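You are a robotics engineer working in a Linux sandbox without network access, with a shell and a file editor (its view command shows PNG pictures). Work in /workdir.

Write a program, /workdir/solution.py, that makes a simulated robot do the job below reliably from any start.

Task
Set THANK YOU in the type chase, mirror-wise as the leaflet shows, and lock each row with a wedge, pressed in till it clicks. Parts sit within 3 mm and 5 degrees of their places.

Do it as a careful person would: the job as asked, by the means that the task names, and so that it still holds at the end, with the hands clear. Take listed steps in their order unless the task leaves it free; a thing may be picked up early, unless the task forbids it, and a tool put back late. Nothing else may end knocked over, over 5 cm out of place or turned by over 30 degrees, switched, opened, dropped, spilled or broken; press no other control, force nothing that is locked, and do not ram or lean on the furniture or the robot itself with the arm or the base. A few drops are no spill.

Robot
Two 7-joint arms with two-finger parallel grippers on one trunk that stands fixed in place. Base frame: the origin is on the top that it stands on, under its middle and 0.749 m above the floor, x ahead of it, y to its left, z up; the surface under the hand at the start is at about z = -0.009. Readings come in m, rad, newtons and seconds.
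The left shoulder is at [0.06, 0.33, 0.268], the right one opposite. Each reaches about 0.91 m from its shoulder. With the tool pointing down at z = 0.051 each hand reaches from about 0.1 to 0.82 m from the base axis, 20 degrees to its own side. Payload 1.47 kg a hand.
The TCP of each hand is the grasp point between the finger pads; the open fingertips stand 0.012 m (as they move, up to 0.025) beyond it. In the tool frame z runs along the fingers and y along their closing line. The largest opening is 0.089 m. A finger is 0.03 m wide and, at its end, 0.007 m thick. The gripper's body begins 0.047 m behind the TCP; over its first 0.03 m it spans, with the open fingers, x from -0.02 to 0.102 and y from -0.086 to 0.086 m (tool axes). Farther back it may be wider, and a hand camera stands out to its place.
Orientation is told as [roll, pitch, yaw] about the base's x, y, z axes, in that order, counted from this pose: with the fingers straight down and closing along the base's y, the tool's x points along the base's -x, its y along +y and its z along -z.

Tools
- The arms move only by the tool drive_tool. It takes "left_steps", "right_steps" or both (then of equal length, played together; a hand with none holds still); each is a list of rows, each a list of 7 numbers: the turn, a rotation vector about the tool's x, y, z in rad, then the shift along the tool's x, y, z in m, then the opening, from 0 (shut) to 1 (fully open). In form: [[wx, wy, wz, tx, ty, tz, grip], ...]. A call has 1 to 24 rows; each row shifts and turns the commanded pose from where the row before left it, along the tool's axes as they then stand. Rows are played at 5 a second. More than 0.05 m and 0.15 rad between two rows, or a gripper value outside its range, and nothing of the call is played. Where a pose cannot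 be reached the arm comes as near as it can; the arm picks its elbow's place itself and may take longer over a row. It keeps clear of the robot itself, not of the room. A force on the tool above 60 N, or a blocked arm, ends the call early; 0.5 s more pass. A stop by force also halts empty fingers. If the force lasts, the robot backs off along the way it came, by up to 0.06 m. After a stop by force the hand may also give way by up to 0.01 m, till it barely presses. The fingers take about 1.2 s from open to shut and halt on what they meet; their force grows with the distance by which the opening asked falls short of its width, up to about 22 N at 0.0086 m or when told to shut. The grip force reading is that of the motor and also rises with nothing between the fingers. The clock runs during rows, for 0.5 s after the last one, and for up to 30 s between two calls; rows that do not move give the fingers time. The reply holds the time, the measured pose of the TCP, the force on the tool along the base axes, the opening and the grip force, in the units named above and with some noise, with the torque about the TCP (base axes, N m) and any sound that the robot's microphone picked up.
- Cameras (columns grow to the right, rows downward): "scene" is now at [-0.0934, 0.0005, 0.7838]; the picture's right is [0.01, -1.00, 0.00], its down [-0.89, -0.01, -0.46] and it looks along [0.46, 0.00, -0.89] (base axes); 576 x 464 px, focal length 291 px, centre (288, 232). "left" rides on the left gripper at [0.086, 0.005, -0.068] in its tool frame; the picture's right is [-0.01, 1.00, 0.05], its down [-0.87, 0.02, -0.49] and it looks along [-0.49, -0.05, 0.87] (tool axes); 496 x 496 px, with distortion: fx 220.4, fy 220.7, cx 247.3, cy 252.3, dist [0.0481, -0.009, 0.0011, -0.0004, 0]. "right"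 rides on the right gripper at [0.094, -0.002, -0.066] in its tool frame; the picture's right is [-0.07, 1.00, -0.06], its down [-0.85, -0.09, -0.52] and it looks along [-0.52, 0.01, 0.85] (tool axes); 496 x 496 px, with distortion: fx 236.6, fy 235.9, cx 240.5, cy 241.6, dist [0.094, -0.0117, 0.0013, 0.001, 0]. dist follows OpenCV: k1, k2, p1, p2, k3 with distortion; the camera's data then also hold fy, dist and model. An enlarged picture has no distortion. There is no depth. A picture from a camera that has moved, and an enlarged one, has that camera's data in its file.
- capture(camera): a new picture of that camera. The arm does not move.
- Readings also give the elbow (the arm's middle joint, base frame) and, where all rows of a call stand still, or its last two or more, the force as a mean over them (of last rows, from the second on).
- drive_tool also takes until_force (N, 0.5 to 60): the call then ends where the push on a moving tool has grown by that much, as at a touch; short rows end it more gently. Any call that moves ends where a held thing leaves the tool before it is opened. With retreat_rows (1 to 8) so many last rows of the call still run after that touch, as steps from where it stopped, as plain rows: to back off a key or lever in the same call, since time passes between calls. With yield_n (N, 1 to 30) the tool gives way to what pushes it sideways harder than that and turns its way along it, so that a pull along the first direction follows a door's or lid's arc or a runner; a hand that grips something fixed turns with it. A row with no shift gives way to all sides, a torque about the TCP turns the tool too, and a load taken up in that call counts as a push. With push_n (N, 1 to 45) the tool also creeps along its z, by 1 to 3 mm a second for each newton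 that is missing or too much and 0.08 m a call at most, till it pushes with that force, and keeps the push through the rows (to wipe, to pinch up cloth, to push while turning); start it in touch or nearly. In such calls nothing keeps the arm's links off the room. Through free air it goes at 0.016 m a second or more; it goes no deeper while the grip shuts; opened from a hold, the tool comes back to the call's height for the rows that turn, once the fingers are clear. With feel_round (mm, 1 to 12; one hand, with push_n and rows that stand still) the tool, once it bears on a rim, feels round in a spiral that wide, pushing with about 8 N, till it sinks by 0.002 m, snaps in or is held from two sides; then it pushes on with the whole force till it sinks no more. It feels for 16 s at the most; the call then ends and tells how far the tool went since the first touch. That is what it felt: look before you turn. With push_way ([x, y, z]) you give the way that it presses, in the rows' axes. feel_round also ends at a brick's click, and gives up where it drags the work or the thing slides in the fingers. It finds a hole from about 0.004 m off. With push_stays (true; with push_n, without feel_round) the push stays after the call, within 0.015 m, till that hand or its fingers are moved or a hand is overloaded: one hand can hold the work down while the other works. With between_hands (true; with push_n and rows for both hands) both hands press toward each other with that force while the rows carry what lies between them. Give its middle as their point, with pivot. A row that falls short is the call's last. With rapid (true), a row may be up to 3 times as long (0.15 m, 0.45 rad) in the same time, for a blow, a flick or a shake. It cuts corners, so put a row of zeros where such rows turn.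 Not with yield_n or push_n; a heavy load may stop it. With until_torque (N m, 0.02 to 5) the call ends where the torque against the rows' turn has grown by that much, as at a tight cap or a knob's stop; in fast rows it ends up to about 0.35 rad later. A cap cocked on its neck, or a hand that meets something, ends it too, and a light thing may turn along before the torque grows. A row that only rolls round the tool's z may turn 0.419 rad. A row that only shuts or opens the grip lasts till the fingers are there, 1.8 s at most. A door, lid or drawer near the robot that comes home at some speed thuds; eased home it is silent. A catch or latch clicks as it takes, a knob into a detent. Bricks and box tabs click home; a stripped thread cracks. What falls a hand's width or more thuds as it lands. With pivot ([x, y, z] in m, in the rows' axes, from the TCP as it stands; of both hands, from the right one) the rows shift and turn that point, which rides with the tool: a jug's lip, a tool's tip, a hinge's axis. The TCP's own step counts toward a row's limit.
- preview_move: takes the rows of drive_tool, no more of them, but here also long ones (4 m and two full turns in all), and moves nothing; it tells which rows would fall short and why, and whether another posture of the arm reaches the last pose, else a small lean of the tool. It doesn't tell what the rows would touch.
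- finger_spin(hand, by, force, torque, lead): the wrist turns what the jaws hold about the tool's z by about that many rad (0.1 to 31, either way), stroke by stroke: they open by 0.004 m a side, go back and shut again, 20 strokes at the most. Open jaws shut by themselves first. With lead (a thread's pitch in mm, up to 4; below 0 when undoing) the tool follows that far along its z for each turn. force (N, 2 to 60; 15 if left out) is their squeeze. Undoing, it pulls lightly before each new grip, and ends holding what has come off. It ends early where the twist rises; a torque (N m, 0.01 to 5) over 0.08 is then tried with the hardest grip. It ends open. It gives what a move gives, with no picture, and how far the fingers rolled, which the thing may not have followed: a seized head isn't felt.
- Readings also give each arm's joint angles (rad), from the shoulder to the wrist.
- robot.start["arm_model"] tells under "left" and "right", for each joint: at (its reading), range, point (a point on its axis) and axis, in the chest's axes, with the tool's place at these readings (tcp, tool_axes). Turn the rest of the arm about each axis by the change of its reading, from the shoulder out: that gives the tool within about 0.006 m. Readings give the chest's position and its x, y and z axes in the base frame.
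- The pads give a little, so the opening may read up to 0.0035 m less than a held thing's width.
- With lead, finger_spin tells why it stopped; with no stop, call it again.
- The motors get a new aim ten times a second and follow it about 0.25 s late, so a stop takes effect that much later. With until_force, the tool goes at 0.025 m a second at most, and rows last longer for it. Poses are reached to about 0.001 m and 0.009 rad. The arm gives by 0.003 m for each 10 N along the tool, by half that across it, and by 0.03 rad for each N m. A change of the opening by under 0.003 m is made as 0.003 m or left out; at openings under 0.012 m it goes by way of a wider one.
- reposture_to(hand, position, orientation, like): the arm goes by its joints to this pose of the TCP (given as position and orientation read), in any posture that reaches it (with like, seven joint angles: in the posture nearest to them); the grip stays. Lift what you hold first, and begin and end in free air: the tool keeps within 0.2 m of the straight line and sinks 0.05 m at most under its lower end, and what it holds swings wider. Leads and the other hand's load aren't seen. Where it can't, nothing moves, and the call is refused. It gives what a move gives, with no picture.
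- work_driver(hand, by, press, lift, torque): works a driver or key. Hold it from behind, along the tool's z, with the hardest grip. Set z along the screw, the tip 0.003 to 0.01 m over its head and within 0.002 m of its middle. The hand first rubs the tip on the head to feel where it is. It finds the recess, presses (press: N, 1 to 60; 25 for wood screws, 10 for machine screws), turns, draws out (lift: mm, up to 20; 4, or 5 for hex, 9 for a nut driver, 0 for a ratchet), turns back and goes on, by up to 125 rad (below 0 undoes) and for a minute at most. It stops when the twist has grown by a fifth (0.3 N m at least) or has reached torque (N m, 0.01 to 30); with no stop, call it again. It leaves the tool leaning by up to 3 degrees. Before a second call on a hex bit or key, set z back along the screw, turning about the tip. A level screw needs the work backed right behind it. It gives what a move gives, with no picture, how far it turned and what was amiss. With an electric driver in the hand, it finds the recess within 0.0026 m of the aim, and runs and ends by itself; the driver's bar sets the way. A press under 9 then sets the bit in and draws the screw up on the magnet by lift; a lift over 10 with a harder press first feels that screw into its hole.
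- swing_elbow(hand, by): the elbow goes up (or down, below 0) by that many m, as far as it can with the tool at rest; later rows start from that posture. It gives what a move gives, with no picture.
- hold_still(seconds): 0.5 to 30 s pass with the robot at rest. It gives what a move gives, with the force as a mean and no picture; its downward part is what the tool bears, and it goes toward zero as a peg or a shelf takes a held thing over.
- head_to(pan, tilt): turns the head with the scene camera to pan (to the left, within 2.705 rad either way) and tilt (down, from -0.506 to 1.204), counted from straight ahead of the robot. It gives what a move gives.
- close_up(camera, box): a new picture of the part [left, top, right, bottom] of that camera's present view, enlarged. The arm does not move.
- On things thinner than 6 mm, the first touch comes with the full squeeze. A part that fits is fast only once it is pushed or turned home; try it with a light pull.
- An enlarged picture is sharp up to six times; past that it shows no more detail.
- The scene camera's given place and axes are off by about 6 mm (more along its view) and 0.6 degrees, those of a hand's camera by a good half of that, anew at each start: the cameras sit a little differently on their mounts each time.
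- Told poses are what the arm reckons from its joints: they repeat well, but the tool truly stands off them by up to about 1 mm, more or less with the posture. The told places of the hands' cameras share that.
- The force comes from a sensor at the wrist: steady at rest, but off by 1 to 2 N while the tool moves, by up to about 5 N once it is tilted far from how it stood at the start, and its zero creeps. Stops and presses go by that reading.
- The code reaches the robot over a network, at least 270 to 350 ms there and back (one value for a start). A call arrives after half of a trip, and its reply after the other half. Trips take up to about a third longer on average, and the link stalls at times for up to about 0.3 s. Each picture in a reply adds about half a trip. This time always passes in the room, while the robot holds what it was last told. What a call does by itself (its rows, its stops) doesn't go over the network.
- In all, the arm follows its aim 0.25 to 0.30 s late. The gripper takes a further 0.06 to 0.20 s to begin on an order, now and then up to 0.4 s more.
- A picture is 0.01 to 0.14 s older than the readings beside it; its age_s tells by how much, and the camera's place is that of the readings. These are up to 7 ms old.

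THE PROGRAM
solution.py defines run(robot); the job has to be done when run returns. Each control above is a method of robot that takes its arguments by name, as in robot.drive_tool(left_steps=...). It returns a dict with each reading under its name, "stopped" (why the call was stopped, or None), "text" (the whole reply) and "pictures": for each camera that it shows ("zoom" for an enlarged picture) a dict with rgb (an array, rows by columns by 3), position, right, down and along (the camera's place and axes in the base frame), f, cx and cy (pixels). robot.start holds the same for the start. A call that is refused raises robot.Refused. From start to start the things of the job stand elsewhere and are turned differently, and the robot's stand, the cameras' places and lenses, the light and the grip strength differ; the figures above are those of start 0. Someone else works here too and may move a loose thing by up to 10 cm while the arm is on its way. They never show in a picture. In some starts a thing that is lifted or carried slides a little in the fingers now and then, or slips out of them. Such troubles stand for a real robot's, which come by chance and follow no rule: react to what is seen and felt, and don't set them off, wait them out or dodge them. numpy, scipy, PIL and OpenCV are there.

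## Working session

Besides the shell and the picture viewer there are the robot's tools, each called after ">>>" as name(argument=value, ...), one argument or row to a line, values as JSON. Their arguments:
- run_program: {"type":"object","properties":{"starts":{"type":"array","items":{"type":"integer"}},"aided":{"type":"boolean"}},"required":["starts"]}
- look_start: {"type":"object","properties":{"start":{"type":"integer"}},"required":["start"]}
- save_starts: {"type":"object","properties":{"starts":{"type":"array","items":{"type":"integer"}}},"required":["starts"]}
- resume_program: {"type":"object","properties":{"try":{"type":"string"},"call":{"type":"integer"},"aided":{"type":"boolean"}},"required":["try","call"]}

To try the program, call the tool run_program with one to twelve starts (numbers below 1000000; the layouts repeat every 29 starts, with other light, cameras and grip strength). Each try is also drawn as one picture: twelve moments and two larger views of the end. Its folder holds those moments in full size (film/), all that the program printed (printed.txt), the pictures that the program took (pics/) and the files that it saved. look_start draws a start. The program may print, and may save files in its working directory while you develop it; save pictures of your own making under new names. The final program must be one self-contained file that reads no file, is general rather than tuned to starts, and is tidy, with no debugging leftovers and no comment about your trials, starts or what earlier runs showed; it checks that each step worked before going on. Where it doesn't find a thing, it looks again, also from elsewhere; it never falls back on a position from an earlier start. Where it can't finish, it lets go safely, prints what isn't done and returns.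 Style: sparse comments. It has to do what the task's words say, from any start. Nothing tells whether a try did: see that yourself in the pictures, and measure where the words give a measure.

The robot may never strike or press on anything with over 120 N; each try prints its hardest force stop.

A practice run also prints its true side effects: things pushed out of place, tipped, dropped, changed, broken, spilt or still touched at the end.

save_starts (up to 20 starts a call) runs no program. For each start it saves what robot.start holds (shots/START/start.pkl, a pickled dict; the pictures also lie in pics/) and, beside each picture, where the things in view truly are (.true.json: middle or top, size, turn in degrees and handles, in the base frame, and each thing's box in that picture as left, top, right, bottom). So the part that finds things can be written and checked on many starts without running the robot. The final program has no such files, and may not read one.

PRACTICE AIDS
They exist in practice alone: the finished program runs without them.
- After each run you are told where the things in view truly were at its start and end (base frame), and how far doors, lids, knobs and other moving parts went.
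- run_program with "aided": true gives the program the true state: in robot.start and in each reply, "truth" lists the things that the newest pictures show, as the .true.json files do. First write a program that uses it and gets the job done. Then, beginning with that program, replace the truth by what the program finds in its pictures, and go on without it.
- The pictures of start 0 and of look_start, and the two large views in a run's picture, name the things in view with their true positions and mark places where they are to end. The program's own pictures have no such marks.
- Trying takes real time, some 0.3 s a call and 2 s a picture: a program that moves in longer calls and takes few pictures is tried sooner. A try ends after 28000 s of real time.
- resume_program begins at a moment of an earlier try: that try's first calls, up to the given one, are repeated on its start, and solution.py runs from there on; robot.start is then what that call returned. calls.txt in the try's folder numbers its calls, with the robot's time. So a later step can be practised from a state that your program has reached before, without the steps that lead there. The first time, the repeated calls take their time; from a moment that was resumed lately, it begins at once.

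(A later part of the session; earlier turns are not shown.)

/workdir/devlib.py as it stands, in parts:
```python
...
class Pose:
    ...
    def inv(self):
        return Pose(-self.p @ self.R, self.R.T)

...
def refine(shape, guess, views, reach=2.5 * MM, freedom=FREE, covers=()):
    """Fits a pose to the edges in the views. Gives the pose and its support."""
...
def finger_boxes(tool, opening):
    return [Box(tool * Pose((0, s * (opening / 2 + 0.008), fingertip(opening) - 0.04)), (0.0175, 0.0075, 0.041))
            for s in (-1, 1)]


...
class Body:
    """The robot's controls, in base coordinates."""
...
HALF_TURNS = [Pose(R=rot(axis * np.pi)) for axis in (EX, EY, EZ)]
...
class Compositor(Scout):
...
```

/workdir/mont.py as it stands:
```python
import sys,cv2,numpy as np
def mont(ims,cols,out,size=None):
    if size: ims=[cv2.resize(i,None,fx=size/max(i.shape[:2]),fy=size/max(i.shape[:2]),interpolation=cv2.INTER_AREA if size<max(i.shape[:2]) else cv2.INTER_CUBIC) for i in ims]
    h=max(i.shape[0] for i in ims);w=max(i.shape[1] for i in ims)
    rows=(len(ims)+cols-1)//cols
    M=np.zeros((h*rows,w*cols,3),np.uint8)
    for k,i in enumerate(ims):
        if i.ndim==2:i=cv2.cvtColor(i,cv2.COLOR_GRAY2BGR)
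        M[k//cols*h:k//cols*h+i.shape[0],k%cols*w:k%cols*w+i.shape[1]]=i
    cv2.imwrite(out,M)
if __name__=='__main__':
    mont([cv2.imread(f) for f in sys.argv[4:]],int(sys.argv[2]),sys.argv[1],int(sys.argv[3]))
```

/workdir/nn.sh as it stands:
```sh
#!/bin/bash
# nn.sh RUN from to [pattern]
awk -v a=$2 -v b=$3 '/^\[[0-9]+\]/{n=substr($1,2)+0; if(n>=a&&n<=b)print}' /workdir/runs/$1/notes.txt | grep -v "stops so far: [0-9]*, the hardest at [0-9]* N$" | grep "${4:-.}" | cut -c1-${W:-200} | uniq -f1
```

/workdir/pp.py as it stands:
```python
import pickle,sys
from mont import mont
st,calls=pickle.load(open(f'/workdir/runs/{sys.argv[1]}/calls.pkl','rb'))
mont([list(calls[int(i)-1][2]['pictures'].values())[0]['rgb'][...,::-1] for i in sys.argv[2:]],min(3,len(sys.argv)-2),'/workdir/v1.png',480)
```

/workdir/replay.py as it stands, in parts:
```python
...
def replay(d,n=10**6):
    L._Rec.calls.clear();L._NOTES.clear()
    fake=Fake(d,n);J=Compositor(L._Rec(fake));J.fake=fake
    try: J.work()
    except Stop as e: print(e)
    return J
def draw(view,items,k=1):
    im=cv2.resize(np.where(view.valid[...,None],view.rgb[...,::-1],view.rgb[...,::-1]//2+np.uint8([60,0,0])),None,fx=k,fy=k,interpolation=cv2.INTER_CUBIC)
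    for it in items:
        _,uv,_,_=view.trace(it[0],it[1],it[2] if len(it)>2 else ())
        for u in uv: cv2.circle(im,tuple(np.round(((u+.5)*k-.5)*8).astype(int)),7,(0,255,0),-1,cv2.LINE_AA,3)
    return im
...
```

View /workdir/v1.png

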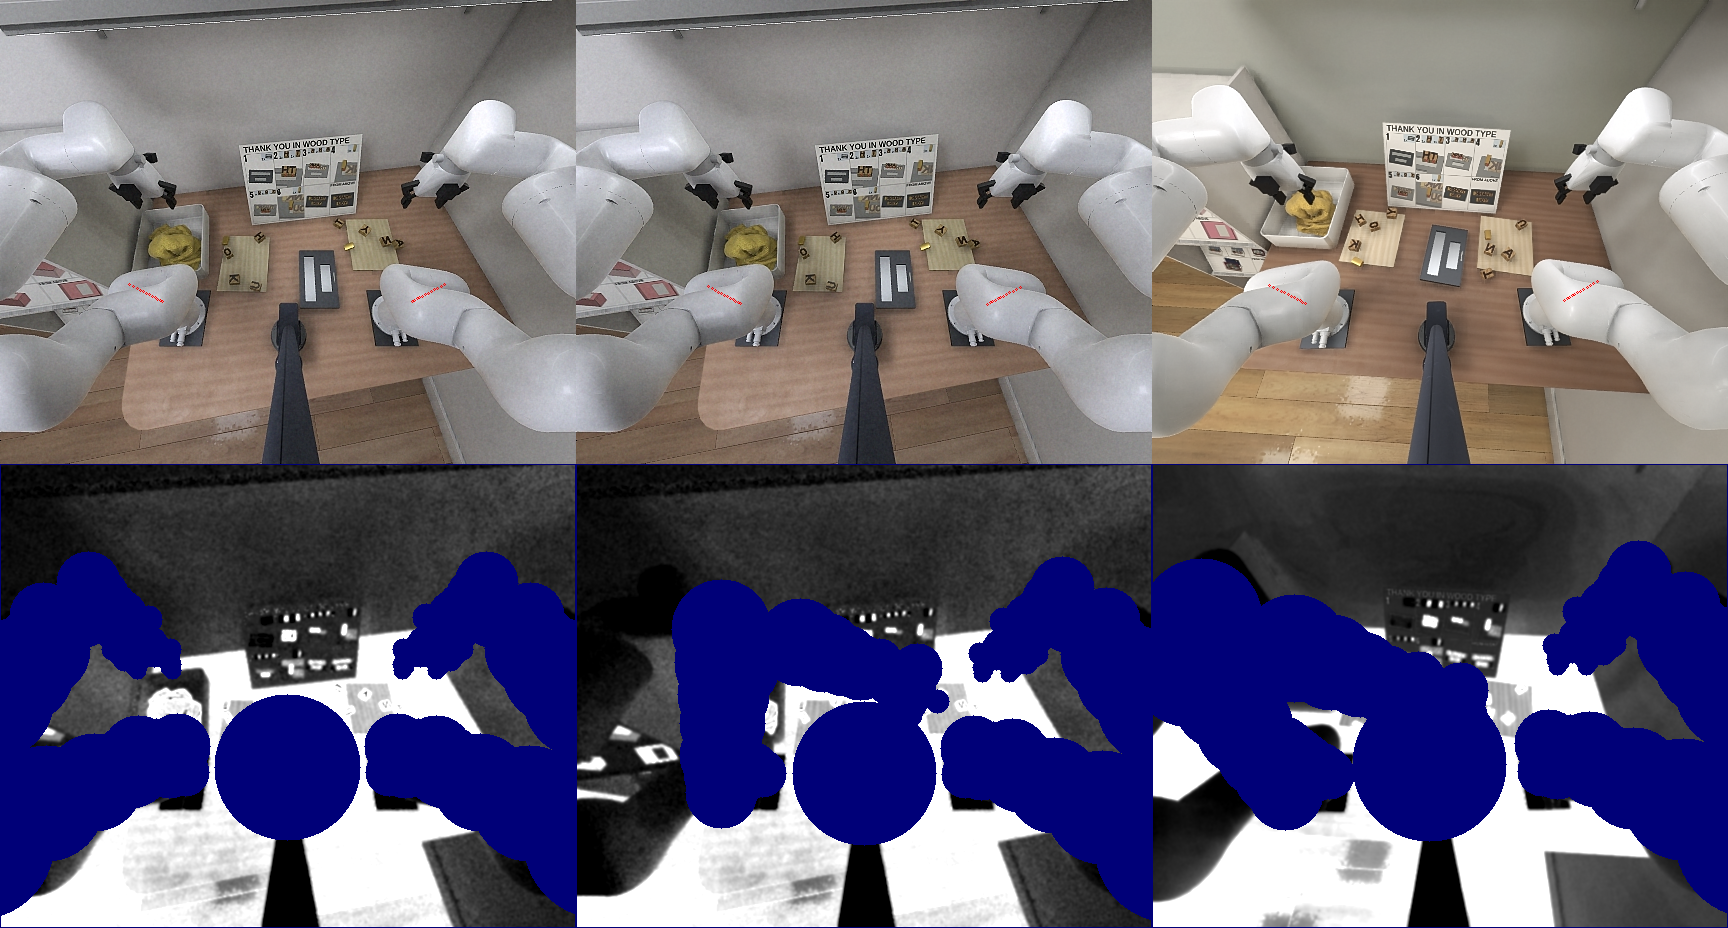

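```bash
cd /workdir && W=190 ./nn.sh 015_start20 218 240 | grep -v options; echo; W=190 ./nn.sh 015_start20 335 450 | grep -v "options\|letter\|outline"
```

```text
[219] held [0.09 0.01 0.23] -0.00 0.92
[221] put True [ 0.01 -0.09  0.18] [ 1.1  0.7 -0.1]
[223] MOVE wedge right set 0.29 pick 0.26 lean 0.00 -> [211.28 -26.08  10.19] y155.5 t0.0
[227]   refit wedge [178.71 -84.74  20.26] y125.6 t0.1 0.90 moved [ 1.1   0.35 -0.3 ]
[230] gripped 34.80 34.85 [-0.4  0.   0.4] [-0.39  0.15  0.19]
[233] reposture_to 469.30 stopped (right hand): the held thing left the tool; the commanded pose is now the measured one
[233] TROUBLE the wedge is not in the fingers
[236]   letter A [287.1  -58.12  15.65] y-24.6 t4.7
[236]   lump wedge [184.43 -86.89  14.03] y129.0 t82.4 0.86

[335] slid [ 0.16 -0.12  0.75] [-0.13  0.05  0.3 ]
[338] chase [270.19 -82.51  11.01] y-24.4 t0.0 0.90
[338] check U 1 [-0.83 -0.36  0.  ] [-0.    0.   -0.31] 0.85
[340] chase [270.53 -82.45  10.59] y-24.5 t0.0 0.87
[340] check Y 1 [-1.18 -0.21  0.  ] [-0.   -0.    0.36] 0.86
[340] check O 1 [1.01 0.24 0.  ] [-0.    0.    0.79] 0.92
[340] check U 1 [-1.36 -0.4   0.  ] [ 0.    0.   -0.26] 0.88
[340] MOVE wedge left put 0.83 pick 0.40 lean 60.16 -> [179.77 -83.9   20.84] y125.5 t0.0
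[344]   refit wedge [ 158.78 -234.27    1.51] y18.7 t89.5 0.92 moved [ 0.77 -0.11  1.44]
[346] early touch [2.15 0.25 4.67] [ 1.7  1.6 -0.1]
[346] TROUBLE the fingers met something on the way to the wedge
[347] MOVE wedge right put 1.39 pick 0.93 lean 60.16 -> [179.77 -83.9   20.84] y-84.5 t0.0
[351]   refit wedge [ 159.76 -232.79    0.69] y18.5 t89.7 0.89 moved [ 0.98  1.48 -0.82]
[353] early touch [2.85 0.64 4.59] [-0.3 -1.   2.6]
[353] TROUBLE the fingers met something on the way to the wedge
[354] MOVE wedge left put 2.37 pick 1.90 lean 60.16 -> [179.77 -83.9   20.84] y125.5 t0.0
[358]   refit wedge [ 158.63 -234.09    1.05] y18.7 t89.6 0.91 moved [-1.13 -1.3   0.36]
[360] early touch [2.5  0.18 5.13] [ 1.4  1.1 -0.7]
[360] TROUBLE the fingers met something on the way to the wedge
[361] MOVE wedge left put 2.37 pick 1.82 lean 45.84 -> [179.77 -83.9   20.84] y-144.5 t0.0
[364]   refit wedge [ 158.55 -234.27    1.5 ] y18.6 t88.9 0.88 moved [-0.08 -0.18  0.45]
[366] early touch [1.72 0.43 4.73] [ 0.9  1.  -0.7]
[366] TROUBLE the fingers met something on the way to the wedge
[367] MOVE wedge right put 2.75 pick 2.18 lean 34.38 -> [179.77 -83.9   20.84] y155.5 t0.0
[371]   refit wedge [ 160.   -232.78    1.66] y18.8 t91.1 0.83 moved [1.45 1.5  0.16]
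[373] early touch [1.36 0.72 4.19] [-0.4 -0.4  2.5]
[373] TROUBLE the fingers met something on the way to the wedge
[374] MOVE wedge left put 2.78 pick 2.37 lean 34.38 -> [179.77 -83.9   20.84] y-84.5 t0.0
[378]   refit wedge [ 159.1  -233.72    1.27] y19.1 t91.2 0.80 moved [-0.9  -0.94 -0.39]
[380] early touch [ 2.4  -0.04  4.97] [0.2 0.6 0.3]
[380] TROUBLE the fingers met something on the way to the wedge
[381] MOVE wedge right put 2.89 pick 2.42 lean 60.16 -> [179.77 -83.9   20.84] y-84.5 t0.0
[385]   refit wedge [ 159.59 -233.01    0.77] y18.6 t89.9 0.90 moved [ 0.49  0.71 -0.5 ]
[387] early touch [2.54 1.01 4.51] [-0.4 -1.4  3.2]
[387] TROUBLE the fingers met something on the way to the wedge
[388] MOVE wedge left put 3.02 pick 0.64 lean 14.90 -> [179.77 -83.9   17.77] y35.5 t90.0
[392]   refit wedge [ 158.14 -234.35    1.66] y18.2 t90.8 0.90 moved [-1.45 -1.34  0.89]
[394] early touch [ 0.4  -0.43  3.67] [-0.5  0.4  0.3]
[396] gripped 34.80 34.85 [-0.3  1.   0.3] [-0.7  -0.03  5.07]
[400] held [-0.62  0.52  2.13] -50.23 0.80
[402] put True [-0.12 -0.39  5.06] [-0.5  0.7  0.2]
[404] MOVE wedge left put 3.68 pick 1.20 lean 10.20 -> [179.77 -83.9   20.84] y35.5 t180.0
[407]   refit wedge [178.03 -85.67  16.37] y35.6 t149.3 0.68 moved [-1.63 -0.76  0.52]
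[407] MOVE wedge left put 3.28 pick 0.78 lean 1.39 -> [179.77 -83.9   20.84] y35.5 t180.0
[410]   refit wedge [178.06 -85.77  15.69] y35.5 t149.0 0.66 moved [ 0.03 -0.1  -0.68]
[413] gripped 34.80 34.85 [-0.5  0.1  0.3] [ 0.15  0.04 -0.37]
[417] held [ 0.54  0.05 -0.14] 41.87 0.70
[419] put True [ 0.43 -0.54 -0.17] [-0.2  0.8  0.1]
[421] MOVE wedge left put 3.49 pick 1.03 lean 11.96 -> [179.77 -83.9   20.84] y35.5 t180.0
[424]   refit wedge [176.39 -87.44  18.8 ] y37.4 t127.7 0.67 moved [-4.28 -3.31 -2.12]
[424] MOVE wedge left put 3.46 pick 0.95 lean 23.11 -> [179.77 -83.9   17.77] y35.5 t90.0
[427]   refit wedge [181.6  -83.31  18.75] y34.6 t145.0 0.69 moved [ 5.21  4.14 -0.06]
[427] MOVE wedge left put 3.26 pick 0.80 lean 5.37 -> [179.77 -83.9   20.84] y35.5 t180.0
[430]   refit wedge [178.58 -85.85  16.01] y36.7 t149.6 0.67 moved [-3.02 -2.55 -2.74]
[433] gripped 34.80 34.85 [-0.5  0.1  0.2] [ 0.39 -0.01  0.03]
[437] held [-0.59 -0.67  0.27] -23.84 0.67
[439] put True [-0.37 -0.84 -0.07] [-0.1  0.9  0. ]
[441] MOVE wedge left put 2.96 pick 0.53 lean 8.83 -> [179.77 -83.9   20.84] y35.5 t180.0
[444]   refit wedge [184.18 -80.76  10.72] y39.4 t156.8 0.81 moved [  5.85   3.99 -10.22]
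[444] TROUBLE no way was found to bring the wedge to its place
```

```bash
cd /workdir && python3 cc.py 015_start20 396-407 q @wedge | cut -c1-220; python3 pp.py 015_start20 344 351 371 400 407 417
```

```text
396 drive left 2 rows [0. 0. 0.] g0 fNone -> [ 158.9 -233.9   29.7] q [1.28 0.6  0.04 1.82 0.35 0.73 1.37]
397 drive left 5 rows [ -1.6   0.  -12. ] g0 f15.0 -> [ 161.6 -233.5   41.2] q [1.28 0.58 0.04 1.82 0.35 0.75 1.38]
398 drive left 4 rows [ -5.6  -0.  -43.4] g0 fNone -> [ 166.8 -231.6   84.4] q [1.27 0.5  0.03 1.81 0.33 0.85 1.4 ]
399 repos left [ 0.187 -0.078  0.101] like [1.18 0.04 0.   2.42 0.42 0.66 1.47] -> [187.7 -78.6 100.3] q [ 1.2   0.04 -0.01  2.42  0.42  0.66  1.47]
400 close left  [([0.212, -0.026, 0.01], -25.0, 0), ([0.186, -0.08, 0.071], -141.0, 90)]
401 drive left 8 rows [ 1.3 -0.1 35.8] g0 f4.0 -> [181.4 -82.9  64.9] q [1.2  0.13 0.01 2.43 0.48 0.56 1.43]
402 drive left 18 rows [11.4 -0.  43.3] g0 f3.0 -> [180.9 -83.4  45.8] q [1.19 0.19 0.03 2.43 0.51 0.51 1.39] STOP
403 drive left 2 rows [0. 0. 0.] g46 fNone -> [180.9 -83.4  45.7] q [1.19 0.19 0.03 2.43 0.51 0.51 1.39]
404 drive left 4 rows [-26.1  -0.  -50. ] g46 fNone -> [170.8 -90.2 101.4] q [1.21 0.05 0.02 2.41 0.41 0.65 1.52]
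405 drive left 2 rows [0. 0. 0.] g46 fNone -> [170.9 -89.8 100.8] q [1.21 0.05 0.02 2.41 0.41 0.65 1.52]
406 repos left [ 0.153 -0.104  0.1  ] like [ 1.42  0.16  0.    2.24 -0.21  0.84  2.19] -> [ 153.4 -103.8   99.8] q [ 1.38  0.16  0.04  2.24 -0.22  0.84  2.2 ]
407 close left  [([0.212, -0.026, 0.01], -25.0, 0), ([0.179, -0.084, 0.017], 126.0, 90)]
```

View /workdir/v1.png

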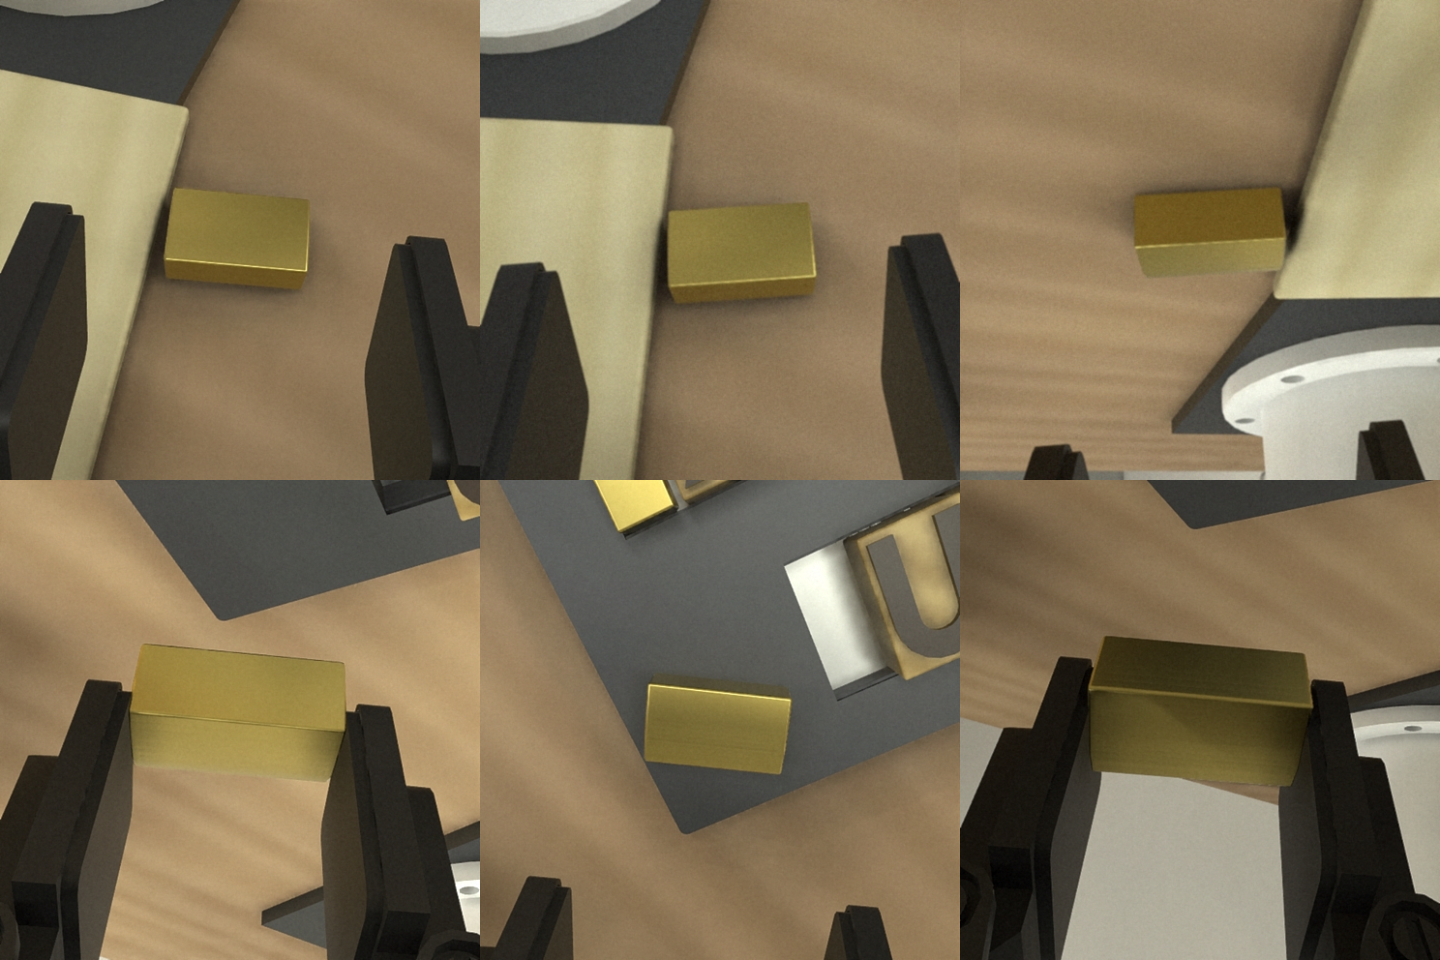

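```bash
cd /workdir && cat > hs.py <<'E'
import re,glob,sys,numpy as np
S=[]
for f in sorted(sum([glob.glob(f'runs/{r}*/notes.txt') for r in sys.argv[1:]],[])):
    k=None
    for l in open(f):
        if 'MOVE' in l: k=l.split()[2:5]
        if m:=re.match(r'\[(\d+)\] held \[(.*)\] (\S+) (\S+)',l):
            v=np.array(m[2].split(),float);S.append(float(m[4]))
            if (np.abs(v).max()>2.3 or abs(float(m[3]))>1 or float(m[4])<.78) and int(m[1])<600: print(f.split('/')[1],k,l.strip())
print(np.percentile(S,[1,5,25,50]),len(S))
E
python3 hs.py 011 012 015; grep -h "left the tool" runs/01[125]*/notes.txt | cut -c1-90; cat > t7.py <<'E'
from replay import *
orig=Compositor.see_held
def f(s,arm):
    global last; last=(arm,arm.grasp); return orig(s,arm)
Compositor.see_held=f
ol=Body.look
def lk(s,*a,**k):
    global V; V=ol(s,*a,**k); return V
Body.look=lk
J=replay('015_start20',401)
arm,g=last;part=arm.part;covers=finger_boxes(Pose(),.0348);ims=[]
for p in (g.inv(),g.inv()*HALF_TURNS[0],arm.grasp.inv()):
    q,s=refine(part.shape,p,[V],freedom=np.array([0.006, 0.002, 0.006, 1e-4, 1e-4, 1e-4]),covers=covers);print(s,(q.p-p.p)*1e3)
    ims.append(draw(V,[(part.shape,q,covers)]))
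cv2.imwrite('v1.png',np.hstack(ims))
E
python3 t7.py
```

```text
011_start17 ['H', 'left', 'set'] [87] held [ 0.05 -0.12 -0.22] 1.61 0.86
011_start17 ['N', 'right', 'set'] [135] held [-0.09  0.3  -0.79] 1.37 0.82
011_start17 ['K', 'left', 'put'] [152] held [-1.07 -0.44 -0.18] 1.22 0.84
011_start17 ['wedge', 'right', 'put'] [183] held [ 0.2  -0.88 -0.69] -2.03 0.84
011_start17 ['wedge', 'left', 'set'] [197] held [-0.   -0.48 -0.97] 2.10 0.92
011_start17 ['U', 'right', 'set'] [261] held [-0.07  0.3   0.05] 1.35 0.79
011_start17 ['wedge', 'left', 'set'] [292] held [-1.12 -0.36  0.81] 2.05 0.92
012_start20 ['T', 'left', 'put'] [196] held [-1.06 -0.04  2.37] 2.89 0.82
012_start20 ['T', 'left', 'set'] [209] held [-0.79 -0.2   0.12] 0.00 0.77
012_start3 ['H', 'right', 'set'] [156] held [ 1.13 -0.39 -0.02] 0.00 0.70
012_start3 ['wedge', 'left', 'put'] [280] held [-0.38 -0.59  1.46] 4.43 0.87
012_start3 ['wedge', 'left', 'set'] [293] held [ 1.02 -0.44 -1.11] 5.12 0.89
012_start3 ['O', 'left', 'set'] [349] held [-0.77 -0.18  0.87] 2.90 0.75
012_start4 ['wedge', 'right', 'put'] [294] held [ 2.47 -0.89  0.39] -0.00 0.93
012_start5 ['T', 'left', 'put'] [92] held [ 2.14  0.26 -0.98] 3.35 0.85
012_start5 ['T', 'right', 'put'] [185] held [ 5.75 -0.86 -2.82] 14.24 0.73
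015_start1 ['N', 'left', 'put'] [137] held [0.65 0.15 4.7 ] 14.10 0.89
015_start1 ['O', 'right', 'put'] [277] held [1.27 0.38 3.02] 11.05 0.46
015_start1 ['U', 'left', 'set'] [313] held [0.2  0.02 0.83] -0.00 0.76
015_start10 ['wedge', 'left', 'put'] [223] held [-2.21 -0.22  2.77] 0.00 0.88
015_start10 ['Y', 'left', 'put'] [300] held [-1.17  0.04  1.41] 0.00 0.77
015_start10 ['U', 'right', 'put'] [349] held [ 0.03 -0.33 -1.01] 0.00 0.74
015_start2 ['T', 'left', 'put'] [160] held [0.3  0.47 0.51] -0.00 0.70
015_start2 ['O', 'left', 'set'] [356] held [-0.1   0.08  0.52] -0.00 0.77
015_start20 ['A', 'right', 'put'] [132] held [5.48 1.35 2.49] 21.72 0.73
015_start20 ['N', 'left', 'set'] [167] held [-0.56  0.56  2.46] 0.00 0.87
015_start20 ['O', 'left', 'set'] [309] held [-1.27  0.05  3.46] 0.00 0.83
015_start20 ['wedge', 'left', 'put'] [400] held [-0.62  0.52  2.13] -50.23 0.80
015_start20 ['wedge', 'left', 'put'] [417] held [ 0.54  0.05 -0.14] 41.87 0.70
015_start20 ['wedge', 'left', 'put'] [437] held [-0.59 -0.67  0.27] -23.84 0.67
015_start6 ['U', 'right', 'put'] [295] held [ 0.9   0.25 -0.29] 5.39 0.79
015_start7 ['H', 'right', 'put'] [91] held [ 0.65 -0.1   3.55] 14.24 0.92
015_start9 ['A', 'right', 'set'] [165] held [ 0.37  0.38 -0.09] -0.00 0.77
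015_start9 ['wedge', 'right', 'put'] [241] held [ 1.89 -0.17 -1.04] 4.33 0.89
015_start9 ['O', 'right', 'set'] [344] held [-2.36 -0.    1.43] -0.00 0.86
015_start9 ['U', 'left', 'set'] [371] held [-2.23 -0.47  0.61] -3.31 0.87
[0.7195 0.79   0.85   0.91  ] 466
[141] reposture_to 282.00 stopped (left hand): the held thing left the tool; the commanded
[233] reposture_to 469.30 stopped (right hand): the held thing left the tool; the commande
[295] reposture_to 549.30 stopped (left hand): the held thing left the tool; the commanded
end
0.7641234206395858 [-1.75  0.5   0.67]
0.6600295243374324 [-0.05  0.52  1.72]
0.7978146527649815 [ 0.05 -0.01 -0.07]
```

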